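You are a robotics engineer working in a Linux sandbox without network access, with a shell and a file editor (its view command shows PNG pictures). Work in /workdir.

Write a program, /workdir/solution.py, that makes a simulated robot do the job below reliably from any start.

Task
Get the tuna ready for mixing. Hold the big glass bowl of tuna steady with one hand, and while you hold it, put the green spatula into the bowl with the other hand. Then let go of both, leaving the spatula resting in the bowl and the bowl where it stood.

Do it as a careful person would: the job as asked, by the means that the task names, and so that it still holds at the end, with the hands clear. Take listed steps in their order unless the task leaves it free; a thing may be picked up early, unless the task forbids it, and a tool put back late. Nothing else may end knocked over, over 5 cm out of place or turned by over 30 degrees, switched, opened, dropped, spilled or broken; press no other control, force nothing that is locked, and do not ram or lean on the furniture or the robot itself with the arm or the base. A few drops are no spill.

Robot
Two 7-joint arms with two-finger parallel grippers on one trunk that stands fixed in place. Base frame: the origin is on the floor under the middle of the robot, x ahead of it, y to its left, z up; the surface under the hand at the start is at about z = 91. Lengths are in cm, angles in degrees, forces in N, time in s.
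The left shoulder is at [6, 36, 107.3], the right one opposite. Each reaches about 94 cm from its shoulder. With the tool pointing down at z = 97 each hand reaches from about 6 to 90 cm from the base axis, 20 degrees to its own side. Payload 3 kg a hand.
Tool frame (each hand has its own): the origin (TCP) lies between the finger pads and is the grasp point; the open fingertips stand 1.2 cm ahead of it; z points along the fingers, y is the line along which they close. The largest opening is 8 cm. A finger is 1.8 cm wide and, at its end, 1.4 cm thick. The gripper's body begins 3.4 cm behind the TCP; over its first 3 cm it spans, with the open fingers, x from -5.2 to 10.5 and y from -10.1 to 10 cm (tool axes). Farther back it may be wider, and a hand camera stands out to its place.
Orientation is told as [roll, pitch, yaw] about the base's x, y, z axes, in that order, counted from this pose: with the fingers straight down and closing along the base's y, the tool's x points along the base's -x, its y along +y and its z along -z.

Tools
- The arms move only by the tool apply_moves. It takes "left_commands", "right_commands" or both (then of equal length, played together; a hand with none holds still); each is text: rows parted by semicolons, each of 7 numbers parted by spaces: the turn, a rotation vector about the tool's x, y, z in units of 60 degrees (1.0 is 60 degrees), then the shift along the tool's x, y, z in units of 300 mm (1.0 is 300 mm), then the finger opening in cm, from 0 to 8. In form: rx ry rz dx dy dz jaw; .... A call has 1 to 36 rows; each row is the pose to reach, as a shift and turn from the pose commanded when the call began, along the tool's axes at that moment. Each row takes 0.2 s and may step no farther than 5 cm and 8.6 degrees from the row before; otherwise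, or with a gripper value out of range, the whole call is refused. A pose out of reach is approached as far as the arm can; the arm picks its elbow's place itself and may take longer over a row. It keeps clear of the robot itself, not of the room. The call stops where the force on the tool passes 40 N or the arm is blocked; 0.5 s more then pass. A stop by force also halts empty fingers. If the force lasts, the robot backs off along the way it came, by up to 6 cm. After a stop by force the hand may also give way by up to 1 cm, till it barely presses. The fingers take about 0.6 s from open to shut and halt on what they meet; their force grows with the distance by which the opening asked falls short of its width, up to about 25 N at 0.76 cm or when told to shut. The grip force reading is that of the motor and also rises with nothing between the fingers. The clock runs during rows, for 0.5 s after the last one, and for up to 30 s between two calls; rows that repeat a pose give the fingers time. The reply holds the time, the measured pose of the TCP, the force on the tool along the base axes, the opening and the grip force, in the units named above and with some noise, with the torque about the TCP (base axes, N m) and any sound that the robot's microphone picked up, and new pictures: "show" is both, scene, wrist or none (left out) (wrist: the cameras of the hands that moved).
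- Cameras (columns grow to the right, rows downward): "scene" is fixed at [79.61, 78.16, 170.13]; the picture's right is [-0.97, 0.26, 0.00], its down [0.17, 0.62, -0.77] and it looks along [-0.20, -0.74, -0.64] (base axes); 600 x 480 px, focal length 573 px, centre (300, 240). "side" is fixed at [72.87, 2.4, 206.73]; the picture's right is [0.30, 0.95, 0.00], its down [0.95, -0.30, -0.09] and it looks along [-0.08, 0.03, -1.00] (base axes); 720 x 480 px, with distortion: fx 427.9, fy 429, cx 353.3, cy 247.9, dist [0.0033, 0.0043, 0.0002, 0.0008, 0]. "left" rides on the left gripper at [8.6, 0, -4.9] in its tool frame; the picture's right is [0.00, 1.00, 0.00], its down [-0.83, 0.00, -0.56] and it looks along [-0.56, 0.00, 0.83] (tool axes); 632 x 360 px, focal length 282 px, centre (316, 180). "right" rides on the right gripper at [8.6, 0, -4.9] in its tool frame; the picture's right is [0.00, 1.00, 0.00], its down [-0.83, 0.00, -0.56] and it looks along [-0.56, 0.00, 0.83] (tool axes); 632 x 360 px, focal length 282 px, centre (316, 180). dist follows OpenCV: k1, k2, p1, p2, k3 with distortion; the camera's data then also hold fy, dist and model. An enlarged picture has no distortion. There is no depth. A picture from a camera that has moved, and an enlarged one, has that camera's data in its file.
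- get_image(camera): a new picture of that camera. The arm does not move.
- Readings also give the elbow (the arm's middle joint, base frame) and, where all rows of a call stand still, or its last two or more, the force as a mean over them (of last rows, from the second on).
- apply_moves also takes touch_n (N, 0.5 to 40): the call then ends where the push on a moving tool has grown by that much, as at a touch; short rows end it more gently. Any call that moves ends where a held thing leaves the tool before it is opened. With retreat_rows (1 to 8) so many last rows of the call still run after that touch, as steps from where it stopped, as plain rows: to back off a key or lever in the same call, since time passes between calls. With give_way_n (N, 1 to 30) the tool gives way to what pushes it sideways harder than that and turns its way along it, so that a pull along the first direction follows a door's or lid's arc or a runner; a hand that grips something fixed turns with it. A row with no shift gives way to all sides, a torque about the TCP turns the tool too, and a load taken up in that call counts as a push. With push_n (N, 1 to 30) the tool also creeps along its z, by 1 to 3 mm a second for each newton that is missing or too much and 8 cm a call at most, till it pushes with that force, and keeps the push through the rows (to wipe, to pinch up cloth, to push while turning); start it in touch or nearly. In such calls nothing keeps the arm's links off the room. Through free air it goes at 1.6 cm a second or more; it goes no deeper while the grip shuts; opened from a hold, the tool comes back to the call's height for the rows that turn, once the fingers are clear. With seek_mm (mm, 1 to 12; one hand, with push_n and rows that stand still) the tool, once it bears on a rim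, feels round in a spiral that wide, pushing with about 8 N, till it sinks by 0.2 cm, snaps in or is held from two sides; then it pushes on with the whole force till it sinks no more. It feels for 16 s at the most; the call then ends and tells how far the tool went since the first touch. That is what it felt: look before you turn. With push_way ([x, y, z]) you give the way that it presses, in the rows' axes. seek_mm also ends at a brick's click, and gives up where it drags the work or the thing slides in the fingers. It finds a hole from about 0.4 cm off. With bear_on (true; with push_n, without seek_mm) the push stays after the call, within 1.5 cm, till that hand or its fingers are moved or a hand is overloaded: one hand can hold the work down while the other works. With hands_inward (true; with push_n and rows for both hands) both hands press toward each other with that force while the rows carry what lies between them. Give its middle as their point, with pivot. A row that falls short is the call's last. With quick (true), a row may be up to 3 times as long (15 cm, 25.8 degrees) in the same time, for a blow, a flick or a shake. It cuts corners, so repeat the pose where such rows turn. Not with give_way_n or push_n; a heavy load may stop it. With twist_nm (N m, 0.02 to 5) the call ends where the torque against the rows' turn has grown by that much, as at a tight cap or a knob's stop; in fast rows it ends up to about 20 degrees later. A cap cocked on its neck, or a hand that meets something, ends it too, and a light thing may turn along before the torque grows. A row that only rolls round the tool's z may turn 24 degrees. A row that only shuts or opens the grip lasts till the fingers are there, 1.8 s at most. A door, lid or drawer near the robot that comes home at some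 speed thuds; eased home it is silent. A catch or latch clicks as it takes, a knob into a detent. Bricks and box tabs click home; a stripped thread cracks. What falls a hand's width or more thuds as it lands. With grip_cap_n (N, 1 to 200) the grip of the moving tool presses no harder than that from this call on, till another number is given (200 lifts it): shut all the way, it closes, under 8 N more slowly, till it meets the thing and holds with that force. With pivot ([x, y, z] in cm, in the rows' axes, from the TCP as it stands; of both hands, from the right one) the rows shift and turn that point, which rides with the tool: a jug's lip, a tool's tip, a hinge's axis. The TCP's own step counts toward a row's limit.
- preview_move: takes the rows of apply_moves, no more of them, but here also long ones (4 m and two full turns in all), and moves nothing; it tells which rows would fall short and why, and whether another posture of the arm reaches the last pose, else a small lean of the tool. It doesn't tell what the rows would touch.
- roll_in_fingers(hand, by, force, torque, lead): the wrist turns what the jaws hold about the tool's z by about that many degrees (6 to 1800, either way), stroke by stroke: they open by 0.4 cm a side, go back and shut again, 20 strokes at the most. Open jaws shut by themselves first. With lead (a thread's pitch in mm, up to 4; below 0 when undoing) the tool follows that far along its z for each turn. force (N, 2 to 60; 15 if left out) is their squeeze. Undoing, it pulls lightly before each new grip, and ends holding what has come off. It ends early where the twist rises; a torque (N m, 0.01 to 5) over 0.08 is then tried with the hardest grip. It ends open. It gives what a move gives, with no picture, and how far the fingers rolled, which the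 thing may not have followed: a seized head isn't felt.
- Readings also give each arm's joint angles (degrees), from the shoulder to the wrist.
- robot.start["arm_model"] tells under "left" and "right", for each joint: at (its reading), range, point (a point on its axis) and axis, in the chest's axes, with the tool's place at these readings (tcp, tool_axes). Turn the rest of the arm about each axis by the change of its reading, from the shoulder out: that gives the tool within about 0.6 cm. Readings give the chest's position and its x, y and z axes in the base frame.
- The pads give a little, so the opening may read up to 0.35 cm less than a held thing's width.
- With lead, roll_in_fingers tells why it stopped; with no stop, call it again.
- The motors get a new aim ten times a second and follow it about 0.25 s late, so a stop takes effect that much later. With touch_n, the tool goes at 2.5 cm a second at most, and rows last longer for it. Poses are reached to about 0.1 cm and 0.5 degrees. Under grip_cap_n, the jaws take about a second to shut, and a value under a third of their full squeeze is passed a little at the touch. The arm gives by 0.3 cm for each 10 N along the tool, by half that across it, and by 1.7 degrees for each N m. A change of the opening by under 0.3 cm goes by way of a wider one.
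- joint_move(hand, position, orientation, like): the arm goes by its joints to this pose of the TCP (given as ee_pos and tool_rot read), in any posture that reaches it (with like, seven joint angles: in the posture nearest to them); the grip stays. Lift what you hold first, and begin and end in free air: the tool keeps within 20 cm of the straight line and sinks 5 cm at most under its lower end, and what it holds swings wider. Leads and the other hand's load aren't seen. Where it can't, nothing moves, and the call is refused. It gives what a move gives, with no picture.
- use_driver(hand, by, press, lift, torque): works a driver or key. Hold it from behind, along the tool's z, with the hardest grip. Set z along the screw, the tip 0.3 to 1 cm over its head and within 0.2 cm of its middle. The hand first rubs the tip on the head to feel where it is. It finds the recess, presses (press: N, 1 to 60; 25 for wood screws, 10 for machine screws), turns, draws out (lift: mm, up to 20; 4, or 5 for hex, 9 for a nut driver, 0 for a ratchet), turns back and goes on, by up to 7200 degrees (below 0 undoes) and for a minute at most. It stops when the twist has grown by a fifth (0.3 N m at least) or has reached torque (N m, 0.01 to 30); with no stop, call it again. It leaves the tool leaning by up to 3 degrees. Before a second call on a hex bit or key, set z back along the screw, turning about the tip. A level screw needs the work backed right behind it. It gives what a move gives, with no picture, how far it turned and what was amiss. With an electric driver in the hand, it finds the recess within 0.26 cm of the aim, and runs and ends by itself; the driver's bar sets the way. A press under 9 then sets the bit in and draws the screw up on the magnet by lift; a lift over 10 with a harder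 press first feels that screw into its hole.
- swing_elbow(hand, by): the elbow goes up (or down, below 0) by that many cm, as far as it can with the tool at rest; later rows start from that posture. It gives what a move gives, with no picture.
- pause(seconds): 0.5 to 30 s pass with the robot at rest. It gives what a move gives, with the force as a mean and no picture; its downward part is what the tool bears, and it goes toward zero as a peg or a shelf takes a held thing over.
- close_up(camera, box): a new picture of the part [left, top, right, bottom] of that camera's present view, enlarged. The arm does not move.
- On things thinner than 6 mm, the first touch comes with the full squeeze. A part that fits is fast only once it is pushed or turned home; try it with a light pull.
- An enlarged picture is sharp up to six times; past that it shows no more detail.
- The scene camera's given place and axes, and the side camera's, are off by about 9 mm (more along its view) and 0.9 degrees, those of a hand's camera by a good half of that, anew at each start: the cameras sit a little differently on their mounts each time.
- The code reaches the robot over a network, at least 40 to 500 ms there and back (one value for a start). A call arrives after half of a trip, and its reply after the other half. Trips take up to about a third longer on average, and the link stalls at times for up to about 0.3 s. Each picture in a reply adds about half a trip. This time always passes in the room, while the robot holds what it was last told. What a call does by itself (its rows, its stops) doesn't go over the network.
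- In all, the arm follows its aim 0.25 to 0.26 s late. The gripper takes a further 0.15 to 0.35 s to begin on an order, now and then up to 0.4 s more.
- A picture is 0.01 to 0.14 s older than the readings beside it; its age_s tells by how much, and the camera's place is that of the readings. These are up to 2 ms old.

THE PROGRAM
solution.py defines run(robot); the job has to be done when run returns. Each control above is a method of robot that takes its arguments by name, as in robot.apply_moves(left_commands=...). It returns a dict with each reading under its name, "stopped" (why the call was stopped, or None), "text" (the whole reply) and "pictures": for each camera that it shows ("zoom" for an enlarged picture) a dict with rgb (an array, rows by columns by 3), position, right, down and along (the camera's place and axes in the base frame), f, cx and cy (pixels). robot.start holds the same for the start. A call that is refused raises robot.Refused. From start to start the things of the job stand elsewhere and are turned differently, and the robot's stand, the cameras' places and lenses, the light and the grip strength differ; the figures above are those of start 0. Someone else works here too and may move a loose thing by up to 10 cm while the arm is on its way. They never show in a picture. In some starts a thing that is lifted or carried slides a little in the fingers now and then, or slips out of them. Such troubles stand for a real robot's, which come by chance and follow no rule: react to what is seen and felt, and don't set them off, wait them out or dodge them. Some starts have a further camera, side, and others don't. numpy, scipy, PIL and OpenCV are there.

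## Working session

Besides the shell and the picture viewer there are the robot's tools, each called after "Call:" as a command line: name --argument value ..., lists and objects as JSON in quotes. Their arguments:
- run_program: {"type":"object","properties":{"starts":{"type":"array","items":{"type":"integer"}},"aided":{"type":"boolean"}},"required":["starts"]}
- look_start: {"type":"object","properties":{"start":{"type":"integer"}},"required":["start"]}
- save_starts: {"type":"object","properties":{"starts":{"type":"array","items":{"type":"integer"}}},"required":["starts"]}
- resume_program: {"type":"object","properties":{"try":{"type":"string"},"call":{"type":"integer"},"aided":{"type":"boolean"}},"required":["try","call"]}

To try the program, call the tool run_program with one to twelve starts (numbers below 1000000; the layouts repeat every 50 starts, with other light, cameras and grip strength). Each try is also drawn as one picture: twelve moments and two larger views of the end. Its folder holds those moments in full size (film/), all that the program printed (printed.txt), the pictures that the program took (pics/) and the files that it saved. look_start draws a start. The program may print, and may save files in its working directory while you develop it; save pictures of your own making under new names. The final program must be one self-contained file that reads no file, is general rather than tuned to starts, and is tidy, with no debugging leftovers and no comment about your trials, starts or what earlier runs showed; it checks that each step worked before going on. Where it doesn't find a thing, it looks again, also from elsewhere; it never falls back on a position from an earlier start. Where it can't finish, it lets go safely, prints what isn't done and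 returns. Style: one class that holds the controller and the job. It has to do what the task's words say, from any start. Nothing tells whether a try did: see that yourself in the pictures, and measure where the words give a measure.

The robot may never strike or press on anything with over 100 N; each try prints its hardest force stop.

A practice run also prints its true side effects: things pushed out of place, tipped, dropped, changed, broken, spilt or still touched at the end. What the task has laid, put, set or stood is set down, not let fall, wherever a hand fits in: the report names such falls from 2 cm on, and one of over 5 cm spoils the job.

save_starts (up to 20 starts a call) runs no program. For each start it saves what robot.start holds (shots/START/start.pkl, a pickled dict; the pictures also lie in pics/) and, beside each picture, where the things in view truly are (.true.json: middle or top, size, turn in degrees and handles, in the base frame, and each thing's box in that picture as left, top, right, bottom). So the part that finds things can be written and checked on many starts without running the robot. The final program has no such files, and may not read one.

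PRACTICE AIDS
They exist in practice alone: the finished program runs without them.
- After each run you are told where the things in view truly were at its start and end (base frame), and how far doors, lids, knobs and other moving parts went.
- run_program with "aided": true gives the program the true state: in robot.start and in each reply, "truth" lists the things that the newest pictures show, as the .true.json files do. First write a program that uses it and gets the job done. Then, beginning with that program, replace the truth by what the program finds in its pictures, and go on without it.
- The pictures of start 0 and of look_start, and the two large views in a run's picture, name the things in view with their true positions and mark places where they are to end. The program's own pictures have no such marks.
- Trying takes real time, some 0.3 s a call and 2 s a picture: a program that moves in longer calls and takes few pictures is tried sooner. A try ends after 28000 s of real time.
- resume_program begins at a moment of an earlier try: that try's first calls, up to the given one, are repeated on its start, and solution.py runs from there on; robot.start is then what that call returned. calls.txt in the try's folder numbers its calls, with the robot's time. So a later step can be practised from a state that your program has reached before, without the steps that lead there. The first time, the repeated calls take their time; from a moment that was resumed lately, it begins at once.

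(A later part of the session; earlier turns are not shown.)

```bash
cd /workdir; ls; ls dev; cat dev/build.sh; wc -l dev/part1.py dev/part2.py dev/debug.py solution.py; ls runs | tail -5
```

```text
__pycache__
dev
pics
runs
shots
solution.py
start0
view
base.py
build.sh
cases
collect.py
collect2.py
common.py
debug.py
fit_shape.py
fit_shape2.py
geo.py
mk.py
old
part1.py
part2.py
shape_data.pkl
sol.py
t_bare.py
t_cal.py
t_col.py
t_dbg.py
t_fit.py
t_fit2.py
t_fit4.py
t_gap.py
t_hand.py
t_one.py
t_per.py
t_picks.py
t_plan.py
t_plan2.py
t_plan3.py
t_roll.py
t_show.py
t_tab.py
vis.py
x_grip.py
x_shape.py
x_test.py
#!/bin/sh
cd /workdir/dev
if [ "$1" = final ]; then cat part1.py part2.py > ../solution.py; else cat part1.py part2.py debug.py $2 > ../solution.py; fi
cat part1.py part2.py > sol.py; python3 -m py_compile ../solution.py
   460 dev/part1.py
   766 dev/part2.py
    64 dev/debug.py
  1290 solution.py
  2580 total
017_start60
017_start64
018_start6
019_start9
020_start9
```

```bash
cd /workdir/dev; cat part1.py
```

```text
"""Hold the bowl of tuna with one hand and lay the spatula in it with the other.

Lengths are in cm and angles in degrees. A pose is a 4 x 4 matrix in the base
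frame. A hand's pose has its origin at the TCP, z up the wrist and x away from
the hand's camera, so that no rotation means fingers straight down. The
spatula's pose has its origin in its middle and x toward the blade. The bowl is
told by the x and y of its centre.
"""
import itertools
from types import SimpleNamespace

import cv2
import numpy as np
from scipy.spatial.transform import Rotation

# The robot.
HANDS = ("left", "right")
OTHER = {"left": "right", "right": "left"}
SIDE = {"left": 1, "right": -1}
SHOULDER = {hand: np.array([6.0, 36.0 * SIDE[hand], 107.3]) for hand in HANDS}
TOOL_AXES = np.diag([-1.0, 1.0, -1.0])
# Gripper body, camera and wrist as balls in the hand's frame: x, y, z, radius.
HAND_BALLS = np.array(
    [(0, y, 5.8, 3.0) for y in (-7.6, -4, 0, 4, 7.6)]
    + [(0, -7.6, 8.6, 2.8), (0, 7.6, 8.6, 2.8), (3.5, 0, 5.2, 2.2), (-9.3, 0, 5.9, 2.1),
       (-5.5, 0, 8.5, 1.3), (0, 0, 12, 4.8), (0, 0, 17, 5), (0, 0, 23, 5.5), (0, 0, 28, 5)])
OPEN_FINGERTIPS = np.array([(0, -3.7, -0.3), (0, 3.7, -0.3)])

# The counter and the bowl.
COUNTER = 91.0
WORKSPACE = np.array([(20.0, -80.0), (120.0, 80.0)])
MAP_STEP = 0.25
RIM_RADIUS = 12.1
RIM_TOP = COUNTER + 10.6
WALL_SLOPE = 14.0
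RIM_SHOWS = 1.1         # least score of a rim that is really there

# The spatula, as a plate; its outline is its half width at distances from its middle.
HALF_LENGTH = 13.95
HALF_THICKNESS = 0.55
OUTLINE = np.array([(-13.8, 0.25), (-13.55, 0.68), (-13.1, 0.92), (-8.9, 0.99), (-5.8, 0.92), (0, 0.65),
                    (3.6, 0.71), (4.6, 1.2), (5.55, 2.29), (6.8, 2.55), (13.1, 2.52), (13.5, 1.85)])
EDGE_RADIUS = 0.15
CORNERS = np.array([(x, side * half, 0) for side in (1, -1) for x, half in OUTLINE[::side]])
INNER_POINTS = np.array([
    (x, y, 0.0)
    for x in np.linspace(-13.5, 13.2, 46)
    for half in [np.interp(x, *OUTLINE.T) - 0.3]
    for y in np.linspace(-half, half, int(2.9 * half) + 2)])
AGREES = 0.86           # least share of the green outlines that a right pose explains

# Grips on the spatula, with what they cost: the distance from the blade's tip (farther
# back, the blade's weight turns it more easily in the fingers), and the hand's tilt
# toward the handle's end with its turn about itself.
GRIP_PLACES = {20.3: 0, 23.6: 7, 16: 0, 12: 1}
GRIP_TILTS = {(20, 0): 0, (10, 0): 0.6, (0, 0): 1.2, (-15, 0): 3,
              (20, 180): 1.2, (30, 180): 2, (5, 180): 2, (-15, 180): 4}
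DETOUR_COST = 20        # of a grip that serves only to lay the spatula aside
SNAG_COST = 2           # of a grip, for each time it didn't work out
DROOPS = (0, -9, 9, 20, 35, 50)     # turns in the fingers that are looked for

FINGERS_TO_RIM = (1.0, 2.2, 3.4)    # how far outside the rim the fingers may let the handle go
DEPTH = (16.5, 19.5)    # least and best length of spatula inside the rim
CARRY_HEIGHT = 13.0     # over the counter, to pass above all that stands on it
CARRY_ROOM = 2.0        # least room round hand and spatula on the way
OPEN = 6.0              # finger openings: on the way in, and what they read on the two things
RIM_WIDTH = (0.25, 1.3)
HANDLE_WIDTH = (0.6, 2.7)
ATTEMPTS = 16


# ---------------------------------------------------------------- geometry

def pose(x=0.0, y=0.0, z=0.0, yaw=0.0, pitch=0.0, roll=0.0):
    matrix = np.eye(4)
    matrix[:3, :3] = Rotation.from_euler("ZYX", [yaw, pitch, roll], degrees=True).as_matrix()
    matrix[:3, 3] = x, y, z
    return matrix


def angles(matrix):
    """Yaw, pitch and roll of a pose."""
    return Rotation.from_matrix(matrix[:3, :3]).as_euler("ZYX", degrees=True)


def raised(matrix, height):
    return pose(z=height) @ matrix


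def carried(matrix, points):
    """Points given in the frame of a pose (or of many poses), in the base frame."""
    return points @ np.swapaxes(matrix[..., :3, :3], -1, -2) + matrix[..., None, :3, 3]


def along(matrix, *distances):
    """Points on a pose's x axis."""
    return carried(matrix, np.outer(distances, [1, 0, 0]))


def difference(a, b):
    """Distance and angle between two poses."""
    turn = Rotation.from_matrix(a[:3, :3].T @ b[:3, :3]).magnitude()
    return np.linalg.norm(a[:3, 3] - b[:3, 3]), np.degrees(turn)


def wrapped(angle):
    return (angle + 180) % 360 - 180


def lack(value, wanted):
    return np.maximum(0, wanted - value)


def robust_fit(residuals, spread, scales, noise, start):
    """Gauss-Newton fit of values expected within `spread` of zero.

    Residuals beyond each of `scales` in turn lose their weight. Values with no
    spread stay at zero.
    """
    spread = np.asarray(spread, float)
    free = spread > 0
    x = np.array(start, float)
    for scale in scales:
        error = residuals(x)
        slopes = np.stack([(residuals(x + 0.01 * step) - error) / 0.01
                           for step in np.eye(len(x))[free]], axis=1)
        weight = (noise * (1 + (error / scale) ** 2)) ** -2.0
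        prior = spread[free] ** -2.0
        x[free] -= np.linalg.solve(slopes.T @ (slopes * weight[:, None]) + np.diag(prior),
                                   slopes.T @ (weight * error) + prior * x[free])
    squares = residuals(x) ** 2
    cost = (squares / (1 + squares / scales[-1] ** 2)).sum() / noise ** 2 + ((x[free] / spread[free]) ** 2).sum()
    return SimpleNamespace(values=x, cost=cost)


# ---------------------------------------------------------------- pictures

def opened(mask):
    """A mask without its single pixels and threads."""
    mask = mask.astype(np.uint8)
    return cv2.morphologyEx(mask, cv2.MORPH_OPEN, np.ones((2, 2), np.uint8), anchor=(0, 0)) & mask


def make_view(camera, picture):
    """An undistorted, white-balanced picture with its camera and colour masks."""
    focal = np.array([picture["f"], picture.get("fy", picture["f"])], float)
    centre = np.array([picture["cx"], picture["cy"]], float) - 0.5
    rgb = np.ascontiguousarray(picture["rgb"])
    if picture.get("dist") is not None:
        lens = np.array([[focal[0], 0, centre[0]], [0, focal[1], centre[1]], [0, 0, 1]])
        rgb = cv2.undistort(rgb, lens, np.asarray(picture["dist"], float))
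    given = np.eye(4)
    given[:3] = np.array([picture[key] for key in ("right", "down", "along", "position")]).T

    pixels = rgb[::3, ::3].reshape(-1, 3).astype(float) + 1
    duller = np.ptp(pixels, axis=1) / pixels.max(axis=1)
    grey = np.median(pixels[duller <= np.percentile(duller, 70)], axis=0)
    rgb = cv2.GaussianBlur((rgb * (150 / grey)).astype(np.float32), (0, 0), 0.5)
    hue, saturation, value = cv2.split(cv2.cvtColor(rgb, cv2.COLOR_RGB2HSV))
    green = (hue > 84) & (hue < 120) & (saturation > 0.3) & (value > 45)
    glare = (hue > 84) & (hue < 135) & (saturation > 0.13) & (value > 150)
    patches = cv2.connectedComponents(opened(green | glare))[1]
    green = (np.isin(patches, patches[opened(green) > 0]) & (patches > 0)).astype(np.uint8)
    outlines = [line[:, 0].astype(float) for line in
                cv2.findContours(green, cv2.RETR_EXTERNAL, cv2.CHAIN_APPROX_NONE)[0]
                if cv2.contourArea(line) > 25]
    green = cv2.fillPoly(np.zeros_like(green), [line.astype(np.int32) for line in outlines], 1)
    size = np.array(rgb.shape[1::-1])
    outlines = [line[((line > 1) & (line < size - 2)).all(axis=1)] for line in outlines]
    inside, outside = (cv2.distanceTransform(mask, cv2.DIST_L2, 5) for mask in (green, 1 - green))
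    tuna = (hue > 10) & (hue < 36) & (saturation > 0.27) & (saturation < 0.66) & (value > 75)
    return SimpleNamespace(
        camera=camera, given=given, pose=given, focal=focal, centre=centre,
        size=size, grey=rgb.mean(axis=2), tuna=tuna.astype(np.float32),
        outlines=[line for line in outlines if len(line) > 8], to_green=np.minimum(outside, 1e3) - inside)


def project(view, points):
    """Pixels and depths of points."""
    local = (points - view.pose[:3, 3]) @ view.pose[:3, :3]
    depth = np.maximum(local[..., 2], 0.5)
    return view.centre + view.focal * local[..., :2] / depth[..., None], depth


def on_level(view, pixels, height, camera_pose=None):
    """Where the rays through pixels meet a level plane."""
    matrix = view.pose if camera_pose is None else camera_pose
    rays = np.insert((pixels - view.centre) / view.focal, 2, 1.0, axis=-1) @ matrix[:3, :3].T
    return matrix[:3, 3] + rays * ((height - matrix[2, 3]) / np.minimum(rays[..., 2:], -1e-3))


def sample(view, image, points):
    """Values of an image at a 2-D array of points, and which of them are in the picture."""
    pixels, depth = project(view, points)
    seen = ((pixels > 1) & (pixels < view.size - 2)).all(axis=-1) & (depth > 1)
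    pixels = np.where(seen[..., None], pixels, 0).astype(np.float32)
    return cv2.remap(image, pixels, None, cv2.INTER_LINEAR) * seen, seen


def level_grid(height, step):
    """Points that cover the arms' workspace at one height."""
    x, y = np.meshgrid(*(np.arange(*ends, step) for ends in WORKSPACE.T), indexing="ij")
    return np.stack([x, y, np.full_like(x, height)], axis=-1)


def counter_pattern(view):
    """The counter's speckles as this view would show them from straight above."""
    grid = level_grid(COUNTER, MAP_STEP)
    flat, seen = sample(view, view.grey, grid)
    rays = view.pose[:3, 3] - grid
    seen &= rays[..., 2] > 0.35 * np.linalg.norm(rays, axis=-1)
    seen = cv2.erode(seen.astype(np.uint8), np.ones((9, 9), np.uint8)) > 0
    speckles = (cv2.GaussianBlur(flat, (0, 0), 1) - cv2.GaussianBlur(flat, (0, 0), 4)) * seen
    return SimpleNamespace(speckles=speckles, seen=seen, pixels=project(view, grid)[0])


def match_patterns(a, b, half=14, search=18):
    """Pixel pairs (rows of four numbers) at which two patterns show the same spot."""
    wide = half + search
    pairs = []
    for i, j in itertools.product(*(range(wide, size - wide, 20) for size in a.seen.shape)):
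        patch = np.s_[i - half:i + half + 1, j - half:j + half + 1]
        if not (a.seen[patch].all() and b.seen[patch].all()) or a.speckles[patch].std() < 3:
            continue
        score = cv2.matchTemplate(b.speckles[i - wide:i + wide + 1, j - wide:j + wide + 1],
                                  a.speckles[patch], cv2.TM_CCOEFF_NORMED)
        k, m = np.unravel_index(score.argmax(), score.shape)
        if score[k, m] < 0.65 or min(k, m) == 0 or max(k, m) == 2 * search:
            continue
        down, across = ((line[2] - line[0]) / (2 * (2 * line[1] - line[0] - line[2]) + 1e-9)
                        for line in (score[k - 1:k + 2, m], score[k, m - 1:m + 2]))
        row, column = i + k - search, j + m - search
        here = b.pixels[row, column]
        there = (here + down * (b.pixels[row + 1, column] - here)
                 + across * (b.pixels[row, column + 1] - here))
        pairs.append([*a.pixels[i, j], *there])
    return np.array(pairs).reshape(-1, 4)


def fit_mounts(mounts, matches):
    """Corrections of the cameras' poses that make all views agree on the counter."""
    cameras = list(mounts)

    def disagreement(values):
        fix = {camera: pose(*row) for camera, row in zip(cameras, values.reshape(-1, 6))}
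        return np.concatenate([
            (on_level(a, pairs[:, :2], COUNTER, a.given @ fix[a.camera])
             - on_level(b, pairs[:, 2:], COUNTER, b.given @ fix[b.camera]))[:, :2].ravel()
            for a, b, pairs in matches])

    spread = np.repeat([0.33 if camera in HANDS else 0.65 for camera in cameras], 6)
    fit = robust_fit(disagreement, spread, (2, 1, 0.5, 0.25, 0.15, 0.1, 0.1), 0.2,
                     np.concatenate(list(mounts.values())))
    return dict(zip(cameras, fit.values.reshape(-1, 6)))


def counter_map(views, spatula):
    """Maps of the distance to the things on the counter, and to the end of its bare part.

    The counter is bare where two views show the same speckles, or the spatula.
    """
    patterns = [counter_pattern(view) for view in views]
    bare, compared = np.zeros((2, *patterns[0].seen.shape), bool)
    for a, b in itertools.combinations(patterns, 2):
        both, first, second = (cv2.blur(x.speckles * y.speckles, (13, 13))
                               for x, y in ((a, b), (a, a), (b, b)))
        compared |= a.seen & b.seen
        bare |= a.seen & b.seen & (both > 0.7 * np.sqrt((first + 4) * (second + 4)))
    grid = level_grid(COUNTER, MAP_STEP)
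    for centre in carried(spatula, INNER_POINTS[::6]):
        bare |= np.linalg.norm(grid - centre, axis=-1) < 3
    bare = cv2.medianBlur(bare.astype(np.uint8), 11) > 0
    past_edge = np.cumsum(bare, axis=0) * MAP_STEP > 12
    things = compared & past_edge & ~bare
    to_things, to_end = (MAP_STEP * cv2.distanceTransform(free.astype(np.uint8), cv2.DIST_L2, 5)
                         for free in (~things, bare))
    return SimpleNamespace(to_things=to_things, to_end=to_end)


def read_map(values, points):
    cells = np.clip((points[..., :2] - WORKSPACE[0]) / MAP_STEP, 0, np.array(values.shape) - 1).astype(int)
    return values[cells[..., 0], cells[..., 1]]


# ---------------------------------------------------------------- finding the bowl

def rim_scores(views, centres):
    """For each centre, how dark a line the views show along the rim's bead there."""
    around = np.linspace(0, 2 * np.pi, 120, endpoint=False)
    outward = np.stack([np.cos(around), np.sin(around), 0 * around], axis=-1)
    bead = np.insert(centres, 2, RIM_TOP - 0.3, axis=1)[:, None] + (RIM_RADIUS + 0.03) * outward
    total, count = np.zeros(len(centres)), np.zeros(len(centres))
    for view in views:
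        across = np.cross(np.cross([0, 0, 1], outward), bead.mean(axis=0) - view.pose[:3, 3])
        across /= np.linalg.norm(across, axis=-1, keepdims=True)
        values, seen = zip(*(sample(view, view.grey, bead + offset * across)
                             for offset in (-0.5, -0.14, 0.14, 0.5)))
        ridge = 1 - (values[1] + values[2] + 20) / (values[0] + values[3] + 20)
        seen = np.all(seen, axis=0)
        total += (np.clip(ridge, -0.5, 1) * seen).sum(axis=1)
        count += seen.sum(axis=1)
    return total / np.sqrt(np.maximum(count, 60))


def fit_bowl(views, guess, within):
    """The centre near a guess at which the rim shows best, and how well it shows."""
    centre = np.asarray(guess, float)
    for extent, step in ((within, 0.25), (0.3, 0.06)):
        shifts = np.arange(-extent, extent + 1e-6, step)
        centres = centre + np.array(list(itertools.product(shifts, shifts)))
        scores = rim_scores(views, centres)
        centre = centres[scores.argmax()]
    return centre, scores.max()


def search_bowl(views):
    """The centre of the clearest rim round a heap of tuna, or None."""
    grid = level_grid(COUNTER + 4, 0.5)
    heap = sum(sample(view, view.tuna, grid)[0] for view in views)
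    heap = cv2.blur(heap, (23, 23))
    fits = []
    for _ in range(3):
        peak = np.unravel_index(heap.argmax(), heap.shape)
        if heap[peak] < 0.3:
            break
        fits.append(fit_bowl(views, grid[peak][:2], 4.5))
        heap[np.linalg.norm(grid - grid[peak], axis=-1) < 14] = 0
    centre, score = max(fits, key=lambda fit: fit[1], default=(None, 0))
    return centre if score > RIM_SHOWS else None


# ---------------------------------------------------------------- finding the spatula

def outline_misfit(view, spatula, pixels):
    """How far (cm) the rays through green outline pixels pass outside the spatula's edge."""
    camera = np.linalg.inv(spatula) @ view.pose
    eye = camera[:3, 3]
    rays = np.insert((pixels - view.centre) / view.focal, 2, 1.0, axis=1) @ camera[:3, :3].T
    rays /= np.linalg.norm(rays, axis=1, keepdims=True)
    starts, edges = CORNERS - eye, np.roll(CORNERS, -1, axis=0) - CORNERS
    ahead = rays @ edges.T
    shares = ((ahead * (rays @ starts.T) - (starts * edges).sum(axis=1))
              / ((edges ** 2).sum(axis=1) - ahead ** 2 + 1e-9))
    nearest = starts + np.clip(shares, 0, 1)[..., None] * edges
    depths = (nearest * rays[:, None]).sum(axis=-1)
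    gaps = np.linalg.norm(nearest - depths[..., None] * rays[:, None], axis=-1)
    hits = eye - rays * (eye[2] / (rays[:, 2:] + 1e-12))
    inside = abs(hits[:, 1]) < np.interp(hits[:, 0], *OUTLINE.T, 0, 0)
    half_pixel = 0.5 * depths[np.arange(len(rays)), gaps.argmin(axis=1)] / view.focal[0]
    return np.where(inside, -1, 1) * gaps.min(axis=1) + half_pixel - EDGE_RADIUS


def cover_misfit(view, spatula):
    """How far (cm) each of the spatula's inner points lies from the green."""
    centres, depth = project(view, carried(spatula, INNER_POINTS))
    nearest = np.clip(centres, 0, view.size - 1.001)
    column, row = nearest.astype(int).T
    right, down = (nearest % 1).T
    image = view.to_green
    distance = ((1 - down) * ((1 - right) * image[row, column] + right * image[row, column + 1])
                + down * ((1 - right) * image[row + 1, column] + right * image[row + 1, column + 1]))
    distance += np.linalg.norm(centres - nearest, axis=-1)
    return np.maximum(0, distance * depth / view.focal[0] + 0.2)


def thinned(pixels, count):
    return pixels[::len(pixels) // count + 1]


def fit_spatula(views, guess, spread, about=0.0, turns=((0, 0, 0),)):
    """The pose near a guess that best explains the green in the views.

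    `spread` gives the play in x, y, z, yaw, pitch and roll of the point `about` on the
    guess's axis, and the fit begins at each of `turns`. The result tells how much of
    the green it explains (`agreed`), how much of the spatula shows (`shown`), in how
    many views, and all of that in one (`support`).
    """
    used = []
    for view in views:
        near = [line for line in view.outlines
                if outline_misfit(view, guess, thinned(line, 30)).min() < 3]
        if near:
            used.append((view, thinned(np.vstack(near), 100)))
    if not used:
        return SimpleNamespace(pose=guess, agreed=0.0, shown=0.0, views=0, support=0.0)
    blur = np.concatenate([
        np.full(len(pixels), 0.05 + 0.004 * np.linalg.norm(carried(guess, CORNERS) - view.pose[:3, 3], axis=1).min())
        for view, pixels in used])

    def moved(change):
        return guess @ pose(about) @ pose(*change) @ pose(-about)

    def misfit(change):
        # An outline inside the edge may be that of something in front, so it counts little.
        errors = np.concatenate([outline_misfit(view, moved(change), pixels) for view, pixels in used]) / blur
        return np.where(errors < 0, 2 * np.tanh(errors / 2), errors)

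    scales = [np.maximum(scale / blur, 1.5) for scale in (2, 1.5, 1, 0.7, 0.5, 0.35, 0.25, 0.15, 0.1, 0.1)]
    fits = [robust_fit(misfit, spread, scales, 3, (0, 0, 0, *turn)) for turn in turns]
    found = moved(min(fits, key=lambda fit: fit.cost).values)
    explained = np.array([(outline_misfit(view, found, pixels) < 0.45).mean() for view, pixels in used])
    covered = np.array([cover_misfit(view, found) < 0.4 for view, _ in used])
    shares = covered.mean(axis=1)
    return SimpleNamespace(pose=found, agreed=explained @ shares / max(shares.sum(), 1e-9),
                           shown=covered[explained > 0.8].any(axis=0).mean(),
                           views=int(((explained > 0.8) & (shares > 0.25)).sum()),
                           support=explained ** 2 @ shares)


def spatula_guesses(views):
    """Level poses that put the spatula along a green patch, likeliest first."""
    guesses = []
    for view in views:
        for line, height in itertools.product(sorted(view.outlines, key=len)[-3:], (0, 5, 10)):
            z = COUNTER + HALF_THICKNESS + height
            if view.pose[2, 3] < z + 2:
                continue
            points = on_level(view, line, z)[:, :2]
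            middle = points.mean(axis=0)
            axis = np.linalg.svd(points - middle, full_matrices=False)[2][0]
            for way in (axis, -axis):
                extent = (points - middle) @ way
                if 5 < np.ptp(extent) < 45:
                    heading = np.degrees(np.arctan2(way[1], way[0]))
                    guesses += [pose(*(middle + shift * way), z, heading) for shift in
                                (extent.max() - HALF_LENGTH, extent.min() + HALF_LENGTH)]

    def likelihood(guess):
        return sum(
            np.exp(-cover_misfit(view, guess)).mean()
            * max(np.exp(-abs(outline_misfit(view, guess, thinned(line, 40)))).mean()
                  for line in view.outlines)
            for view in views if view.outlines)

    return sorted(guesses, key=likelihood, reverse=True)


def laid_flat(spatula):
    return pose(*spatula[:2, 3], COUNTER + HALF_THICKNESS, angles(spatula)[0])


def lies_flat(spatula):
    return along(spatula, -13.5, 13.5)[:, 2].max() < COUNTER + 2.2


def search_spatula(views):
    """The spatula's pose, on the counter or on something, if two views agree on it; or None."""
    for guess in spatula_guesses(views)[:6]:
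        rough = fit_spatula(views, guess, (5, 5, 3, 20, 15, 8))
        fits = []
        if rough.views < 2 or lies_flat(rough.pose):
            fits += [fit_spatula(views, laid_flat(guess if rough.views < 2 else rough.pose),
                                 (5, 5, 0, 20, 0, 0))]
        if rough.views and not lies_flat(rough.pose):
            fits += [fit_spatula(views, rough.pose @ pose(roll=roll), (3, 3, 3, 10, 10, 30))
                     for roll in (0, 60, 120)]
        best = max(fits, key=lambda fit: fit.support)
        if best.agreed > AGREES and best.shown > 0.7 and best.views > 1:
            return best.pose
    return None
```

```bash
cd /workdir/dev; sed -n 1,400p part2.py
```

```text
# ---------------------------------------------------------------- what the arms can do

def wrist(hand, poses):
    """Where the forearm ends."""
    up = poses[..., :3, 2]
    flange = poses[..., :3, 3] + 21 * up
    outward = flange - SHOULDER[hand]
    outward = outward - up * (outward * up).sum(axis=-1, keepdims=True)
    return flange - 8.8 * outward / np.linalg.norm(outward, axis=-1, keepdims=True)


def reach_margin(hand, poses):
    """How far the arm is from being stretched out or folded up."""
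    distance = np.linalg.norm(wrist(hand, poses) - SHOULDER[hand], axis=-1)
    return np.minimum(71.9 - distance, distance - 22)


def easy_yaw(hand, poses):
    """The yaw at which the last joint would be in the middle of its range."""
    way = poses[..., :3, 3] - SHOULDER[hand]
    return np.degrees(np.arctan2(way[..., 1], way[..., 0])) - 45 * SIDE[hand]


def twist(hand, poses):
    """How far the last joint is from the middle of its range, which ends at 164."""
    return wrapped(np.degrees(np.arctan2(poses[..., 1, 0], poses[..., 0, 0])) - easy_yaw(hand, poses))


def within_reach(hand, target):
    """The pose, shifted toward or away from the shoulder as far as the arm needs."""
    way = (target[:3, 3] - SHOULDER[hand]) * [1, 1, 0]
    way /= np.linalg.norm(way)
    options = np.array([pose(*(way * shift)) @ target for shift in sorted(range(-40, 20), key=abs)])
    return options[np.argmax(reach_margin(hand, options) > 2.5)]


def park_pose(hand):
    return pose(36, 56 * SIDE[hand], COUNTER + 35, -35 * SIDE[hand])


def arm_balls(hand, poses):
    """Centres and radii of balls that cover hand and forearm."""
    end = wrist(hand, poses)
    way = SHOULDER[hand] + [0, 0, 30] - end
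    forearm = np.stack([end + way * length for length in (0, 8, 16, 24, 32)], axis=-2)
    return (np.concatenate([carried(poses, HAND_BALLS[:, :3]), forearm], axis=-2),
            np.r_[HAND_BALLS[:, 3], 7.5, 6.5, 6.5, 6.5, 6.5])


def spatula_balls(poses):
    """Centres and radii of a few balls that cover the spatula."""
    places = np.linspace(-12.5, 11.5, 9)
    return along(poses, *places), np.interp(places, *OUTLINE.T) + 0.5


def gap(a, b):
    """The least distance between two sets of balls."""
    distance = np.linalg.norm(a[0][..., :, None, :] - b[0][..., None, :, :], axis=-1)
    return (distance - a[1][:, None] - b[1]).min(axis=(-1, -2))


def bowl_gap(bowl, balls):
    """The least distance between balls and the bowl's wall."""
    centres, radii = balls
    level = np.minimum(centres[..., 2], RIM_TOP - 0.3)
    wall = RIM_RADIUS - 0.05 * (RIM_TOP - level) ** 2
    outside = np.linalg.norm(centres[..., :2] - bowl, axis=-1) - wall
    return (np.hypot(outside, centres[..., 2] - level) - 0.35 - radii).min(axis=-1)


def column_gap(balls):
    """The least distance between balls and the columns that bear the shoulders."""
    centres, radii = balls
    return np.min([np.linalg.norm(centres[..., :2] - SHOULDER[hand][:2], axis=-1) - radii - 10
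                   for hand in HANDS], axis=(0, -1))


def way_between(hand, start, goal, shares, start_yaw=None, about=(0, 0, 0), turn_shares=None):
    """Poses at shares of the way from start to goal.

    The point `about` of the hand goes straight, and the hand turns the way round
    that its last joint allows.
    """
    first, last = angles(start), angles(goal)
    first[0] = easy_yaw(hand, start) + twist(hand, start) if start_yaw is None else start_yaw
    short_way = first[0] + wrapped(last[0] - first[0])
    stays_near = abs(short_way - first[0]) < 30 and abs(short_way - easy_yaw(hand, goal)) < 200
    last[0] = short_way if stays_near else easy_yaw(hand, goal) + twist(hand, goal)
    turn_shares = shares if turn_shares is None else turn_shares
    poses = np.tile(np.eye(4), (len(shares), 1, 1))
    poses[:, :3, :3] = Rotation.from_euler(
        "ZYX", first + np.outer(turn_shares, last - first), degrees=True).as_matrix()
    about = np.asarray(about, float)
    here, there = (matrix[:3, :3] @ about + matrix[:3, 3] for matrix in (start, goal))
    poses[:, :3, 3] = here + np.outer(shares, there - here) - poses[:, :3, :3] @ about
    return poses


# ---------------------------------------------------------------- places

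def hold_pose(bowl, around, flip, lean):
    """A hand that pinches the rim, `around` degrees round the bowl."""
    return (pose(*bowl, RIM_TOP - 0.6, around + 90) @ pose(y=0.1 - RIM_RADIUS, roll=WALL_SLOPE)
            @ pose(yaw=flip, pitch=lean))


def grip_pose(at, tilt, flip):
    """A hand in the spatula's frame, its fingertips just over the spatula's underside."""
    fingertips = 1.2 * np.cos(np.radians(tilt)) + 0.9 * abs(np.sin(np.radians(tilt)))
    return pose(HALF_LENGTH - at, 0, fingertips + 0.06 - HALF_THICKNESS, 0, -tilt) @ pose(yaw=flip)


def rest_pose(bowl, around, slope, depth):
    """The spatula with its handle on the rim, `around` degrees round the bowl."""
    return (pose(*bowl, RIM_TOP, around + 180) @ pose(x=-RIM_RADIUS, pitch=slope)
            @ pose(x=depth - HALF_LENGTH, z=HALF_THICKNESS))


def upright(spatula):
    return pose(*spatula[:3, 3], *angles(spatula)[:2])


def over_bowl(bowl, spatula):
    """Whether an end of the spatula reaches well in over the rim."""
    ends = along(spatula, -12, -6, 0, 6, 12)
    return not lies_flat(spatula) and np.linalg.norm(ends[:, :2] - bowl, axis=1).min() < RIM_RADIUS - 3


def rests_in_bowl(bowl, spatula):
    """Whether the blade lies down in the bowl, with the spatula's weight well inside the rim."""
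    blade, middle = along(spatula, 10, 0)
    return (np.linalg.norm(blade[:2] - bowl) < 8.5 and blade[2] < RIM_TOP - 2
            and np.linalg.norm(middle[:2] - bowl) < RIM_RADIUS - 1 and middle[2] > COUNTER + 4)


def before_bowl(bowl, spatula):
    """The spatula drawn back along itself till its blade is outside the rim, and well above it."""
    way = spatula[:2, 0] / np.linalg.norm(spatula[:2, 0])
    tip = spatula[:2, 3] + HALF_LENGTH * spatula[:2, 0]
    return raised(spatula @ pose(x=-max(0, (tip - bowl) @ way + RIM_RADIUS + 2)), 7)


def beside_bowl(bowl, spatulas):
    """Spatula poses, shifted away from the bowl till no part is over it or under it."""
    centres, radii = spatula_balls(spatulas)
    offsets = centres[..., :2] - bowl
    away = spatulas[..., :2, 3] - bowl
    away = away / np.linalg.norm(away, axis=-1, keepdims=True)
    ahead = (offsets * away[..., None, :]).sum(axis=-1)
    chord = (RIM_RADIUS + 1 + radii) ** 2 - (offsets ** 2).sum(axis=-1) + ahead ** 2
    shift = np.where(chord > 0, lack(ahead, np.sqrt(abs(chord))), 0).max(axis=-1, keepdims=True)
    shifted = spatulas.copy()
    shifted[..., :2, 3] += shift * away
    return shifted


def lift_way(bowl, spatula):
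    """The spatula where it lies, just free, and high enough to be carried."""
    lowest = along(spatula, -13.5, 13.5)[:, 2].min()
    if not over_bowl(bowl, spatula):
        free = beside_bowl(bowl, spatula)
    elif spatula[2, 0] < -0.2:
        return np.array([spatula, raised(spatula, 2.5), before_bowl(bowl, spatula)])
    else:
        free = spatula
    rise = lack(lowest, COUNTER + CARRY_HEIGHT)
    return np.array([spatula, raised(free, min(rise, 2.0)), raised(free, rise)])


def letting_down(grip):
    """Hand poses, in the frame of the spatula lying flat, that let a drooping one down round its tip."""
    droop = max(0, np.degrees(np.arctan2(-grip[0, 2], grip[2, 2])) - 20)
    tipped = np.array([pose(x=HALF_LENGTH, pitch=angle) for angle in np.linspace(droop, 0, 6)])
    poses = tipped @ pose(x=-HALF_LENGTH) @ grip
    poses[:, :3, :3] = poses[0, :3, :3]
    return poses


# ---------------------------------------------------------------- planning

def crowding(gaps):
    """The cost of two hands coming this near each other."""
    return np.where(gaps < 3, np.inf, lack(gaps, 8) / 1.5)


def strain(hand, bowl, poses, wanted_reach, wanted_room):
    """For each pose, the cost of coming near the arm's limits or the bowl; infinite if too near."""
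    reach = np.minimum(reach_margin(hand, poses), reach_margin(hand, raised(poses, 3)))
    turn = 160 - abs(twist(hand, poses))
    room = bowl_gap(bowl, arm_balls(hand, poses))
    cost = lack(reach, wanted_reach) + lack(turn, 25) / 10 + 1.5 * lack(room, wanted_room)
    return np.where((reach > 0.8) & (turn > 0) & (room > 0.4 * wanted_room), cost, np.inf)


def possible(ways, poses, cost):
    keep = np.isfinite(cost)
    return SimpleNamespace(ways=ways[keep], poses=poses[keep], cost=cost[keep])


def hold_options(hand, bowl):
    """Ways for a hand to hold the rim, with their costs."""
    ways = np.array(list(itertools.product(
        SIDE[hand] * np.arange(70, 171, 10), (0, 180), (-20, -10, 0, 10, 20))))
    poses = np.array([hold_pose(bowl, *way) for way in ways])
    return possible(ways, poses, strain(hand, bowl, poses, 4, 1.2) + abs(ways[:, 2]) / 15)


def rest_options(hand, bowl, grip):
    """Ways for a hand with this grip to lay the spatula in the bowl, with their costs."""
    depths = np.unique(np.minimum(HALF_LENGTH - grip[0, 3] - np.array(FINGERS_TO_RIM), DEPTH[1]))
    ways = np.array(list(itertools.product(SIDE[hand] * np.arange(90, 181, 10), (20, 16, 12, 8), depths)))
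    poses = np.array([rest_pose(bowl, *way) for way in ways]) @ grip
    cost = strain(hand, bowl, poses, 3, 2) + (20 - ways[:, 1]) / 5 + 1.2 * (DEPTH[1] - ways[:, 2])
    return possible(ways, poses, np.where(ways[:, 2] < DEPTH[0], np.inf, cost))


def placings(hand, bowl, grip, hold):
    """Ways to lay the spatula in while the other hand holds the bowl; each further one is roomier."""
    rest = rest_options(hand, bowl, grip)
    centres, radii = arm_balls(OTHER[hand], hold.poses)
    gaps = gap((centres[:, None], radii), arm_balls(hand, rest.poses))
    costs = hold.cost[:, None] + rest.cost + crowding(gaps)
    found = []
    while np.isfinite(costs).any():
        i, j = np.unravel_index(costs.argmin(), costs.shape)
        found.append(SimpleNamespace(cost=costs[i, j], hold=hold.ways[i], rest=rest.ways[j]))
        costs[gaps < gaps[i, j] + 2] = np.inf
    return found


def grip_options(bowl, holds):
    """Each grip of the hands opposite `holds`, with what it costs to finish the job with it."""
    options = []
    for holder, at, tilt in itertools.product(holds, GRIP_PLACES, GRIP_TILTS):
        hand, grip = OTHER[holder], grip_pose(at, *tilt)
        costs = [way.cost for way in placings(hand, bowl, grip, holds[holder])]
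        options.append(SimpleNamespace(
            name=(hand, at, tilt), hand=hand, grip=grip, direct=bool(costs),
            cost=GRIP_PLACES[at] + GRIP_TILTS[tilt] + min(costs, default=DETOUR_COST)))
    return sorted(options, key=lambda option: option.cost)


def taking_cost(hand, grip, way, bowl, counter, other_hand):
    """How awkward it is to take or leave the spatula along this way; infinite if impossible."""
    poses = way @ grip
    balls = centres, radii = arm_balls(hand, poses)
    heights = centres[0, :, 2] - radii - COUNTER
    if heights.min() < 0.5:
        return np.inf
    things = (read_map(counter.to_things, centres[0]) < radii + 1) & (heights < CARRY_HEIGHT - 4)
    on_rim = bowl_gap(bowl, (carried(poses[0], OPEN_FINGERTIPS), 0.9)) < 0.3
    others = gap(balls, arm_balls(OTHER[hand], other_hand)).min()
    return strain(hand, bowl, poses, 3, 2.5).max() + crowding(others) + 4 * things.any() + 10 * on_rim


def aside_spots(hand, grip, spatula, bowl, counter, grips):
    """Spots on the bare counter at which one of `grips` takes the spatula well, best first."""
    spots = []
    for x, y, heading in itertools.product(range(40, 71, 6), range(-30, 43, 6), range(0, 360, 30)):
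        spot = pose(x, y, COUNTER + HALF_THICKNESS, heading)
        centres, radii = spatula_balls(spot)
        if (np.linalg.norm(centres[:, :2] - bowl, axis=1).min() < RIM_RADIUS + 6
                or (read_map(counter.to_end, centres) < radii + 2).any()):
            continue
        way = lift_way(bowl, spot)
        cost = taking_cost(hand, grip, way, bowl, counter, park_pose(OTHER[hand]))
        if np.isfinite(cost):
            shift, turn = difference(spatula, spot)
            after = min(option.cost + taking_cost(option.hand, option.grip, way, bowl, counter,
                                                  park_pose(OTHER[option.hand])) for option in grips)
            spots.append((cost + shift / 15 + turn / 90 + min(after, 2 * DETOUR_COST), spot))
    return [spot for _, spot in sorted(spots, key=lambda entry: entry[0])]


def carry_way(hand, grip, start, goal, bowl, other_hand, start_yaw=None):
    """Hand poses that carry the spatula round the bowl between two poses, with most room on the way.

    The spatula turns about its middle: on the way, or else first, midway or last.
    """
    steps = np.linspace(0, 1, 33)
    held = np.linalg.inv(grip)
    other = arm_balls(OTHER[hand], other_hand)
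    options = []
    for shares, turn_shares in ((steps, steps), *(
            (np.interp(steps, (0, at / 2, at / 2 + 0.5, 1), (0, at, at, 1)),
             np.clip(2 * steps - at, 0, 1)) for at in (0, 0.5, 1))):
        poses = way_between(hand, start @ grip, goal @ grip, shares, start_yaw, held[:3, 3], turn_shares)
        if not over_bowl(bowl, start):
            poses[1:-1] = beside_bowl(bowl, poses[1:-1] @ held) @ grip
        load = spatula_balls(poses @ held)
        room = min(gap(other, arm_balls(hand, poses)).min(), gap(other, load).min(),
                   column_gap(load).min(), 2 + 2 * reach_margin(hand, poses).min())
        options.append(SimpleNamespace(poses=poses, room=room))
    return max(options, key=lambda option: min(option.room, 6))


def can_carry(hand, grip, start, bowl):
    """Whether the lifted spatula can be brought before the bowl and laid in with this grip."""
    waiting = (before_bowl(bowl, rest_pose(bowl, *placing.rest))
               for placing in placings(hand, bowl, grip, hold_options(OTHER[hand], bowl)))
    return any(carry_way(hand, grip, start, goal, bowl, park_pose(OTHER[hand])).room > CARRY_ROOM
               for goal in waiting)


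def way_out(hand, start, other_hand):
    """A pose high over the start that the hand gets to with most room from the other arm."""
    other = arm_balls(OTHER[hand], other_hand)
    goals = [within_reach(hand, pose(x, y * SIDE[hand], COUNTER + 25 - start[2, 3]) @ start)
             for x, y in ((0, 0), (0, 10), (-7, 7), (-10, 0), (7, 7))]
    return max(goals, key=lambda goal: np.minimum(
        gap(other, arm_balls(hand, way_between(hand, start, goal, np.linspace(0, 1, 7)))), 15).sum())


# ---------------------------------------------------------------- the job

class TunaJob:
    """Controls the robot. A step that finds it hasn't worked raises RuntimeError."""

    def __init__(self, robot):
        self.robot = robot
        self.readings = dict(robot.start)
        self.jaws = {hand: 8.0 for hand in HANDS}
        self.mounts = {camera: np.zeros(6) for camera in robot.start["pictures"]}
        self.fixed_cameras = [camera for camera in self.mounts if camera not in HANDS]
        self.patterns = []
        self.matches = []
        self.bowl = None
        self.spatula = None     # where it lay when last seen out of the hand
        self.counter = None
        self.holder = None      # the hand on the bowl
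        self.carrier = None     # the hand that has the spatula, and its pose in the spatula's frame
        self.grip = None
        self.grip_name = None
        self.grip_uses = 0      # how often the present grip was taken to the bowl
        self.snags = []         # names of the grips that didn't work out
        self.set_down = False   # whether the spatula was set down in the held bowl

    # ---- the job's steps

    def run(self):
        views = self.learn([make_view(*entry) for entry in self.robot.start["pictures"].items()])
        for _ in range(ATTEMPTS):
            try:
                self.attempt(views)
                print("Done: the spatula rests in the bowl and both hands are clear.")
                return
            except (RuntimeError, self.robot.Refused) as trouble:
                print(f"Looking again: {trouble}")
            views = None
        self.give_up()

    def attempt(self, views):
        """Goes on to the end from whatever state things are in."""
        self.free_hands()
        self.survey(views or self.look())
        if not (self.set_down and rests_in_bowl(self.bowl, self.spatula)):
            self.set_down = False
            if self.carrier or not rests_in_bowl(self.bowl, self.spatula):
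                self.release_bowl()
            if not self.carrier:
                self.pick_up(self.choose_grip())
            if not self.holder:
                self.get_ready()
            self.put_in_bowl()
        self.release_bowl()
        self.survey(self.look())
        if not rests_in_bowl(self.bowl, self.spatula):
            raise RuntimeError("the spatula doesn't lie well in the bowl")

    def choose_grip(self):
        """The best grip that an arm can get to; the bowl stays held if that leaves one."""
        spatula = upright(self.spatula)
        way = lift_way(self.bowl, spatula)
        if self.holder:
            way = way[:2]
            hold = possible(np.zeros((1, 3)), self.pose(self.holder)[None], np.zeros(1))
            options = [option for option in grip_options(self.bowl, {self.holder: hold}) if option.direct]
        else:
            options = grip_options(self.bowl, {hand: hold_options(hand, self.bowl) for hand in HANDS})
        for option in options:
            other = self.pose(self.holder) if self.holder else park_pose(OTHER[option.hand])
            option.cost += (taking_cost(option.hand, option.grip, way, self.bowl, self.counter, other)
                            + SNAG_COST * self.snags.count(option.name))
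        options = sorted(options, key=lambda option: option.cost)[:12]
        for option in options:
            if not self.holder and option.direct and not can_carry(option.hand, option.grip, way[2], self.bowl):
                option.cost += DETOUR_COST
        for option in sorted(options, key=lambda option: option.cost):
            hand, poses = option.hand, way @ option.grip
            steps = [] if self.holder else [(OTHER[hand], park_pose(OTHER[hand]))]
            steps += [(hand, step) for step in (self.spatula_outlook(hand, poses[0]), *poses)]
            if np.isfinite(option.cost) and self.can_follow(steps):
                return option
        self.release_bowl()
        raise RuntimeError("no hand can get at the spatula")

    def pick_up(self, option):
```

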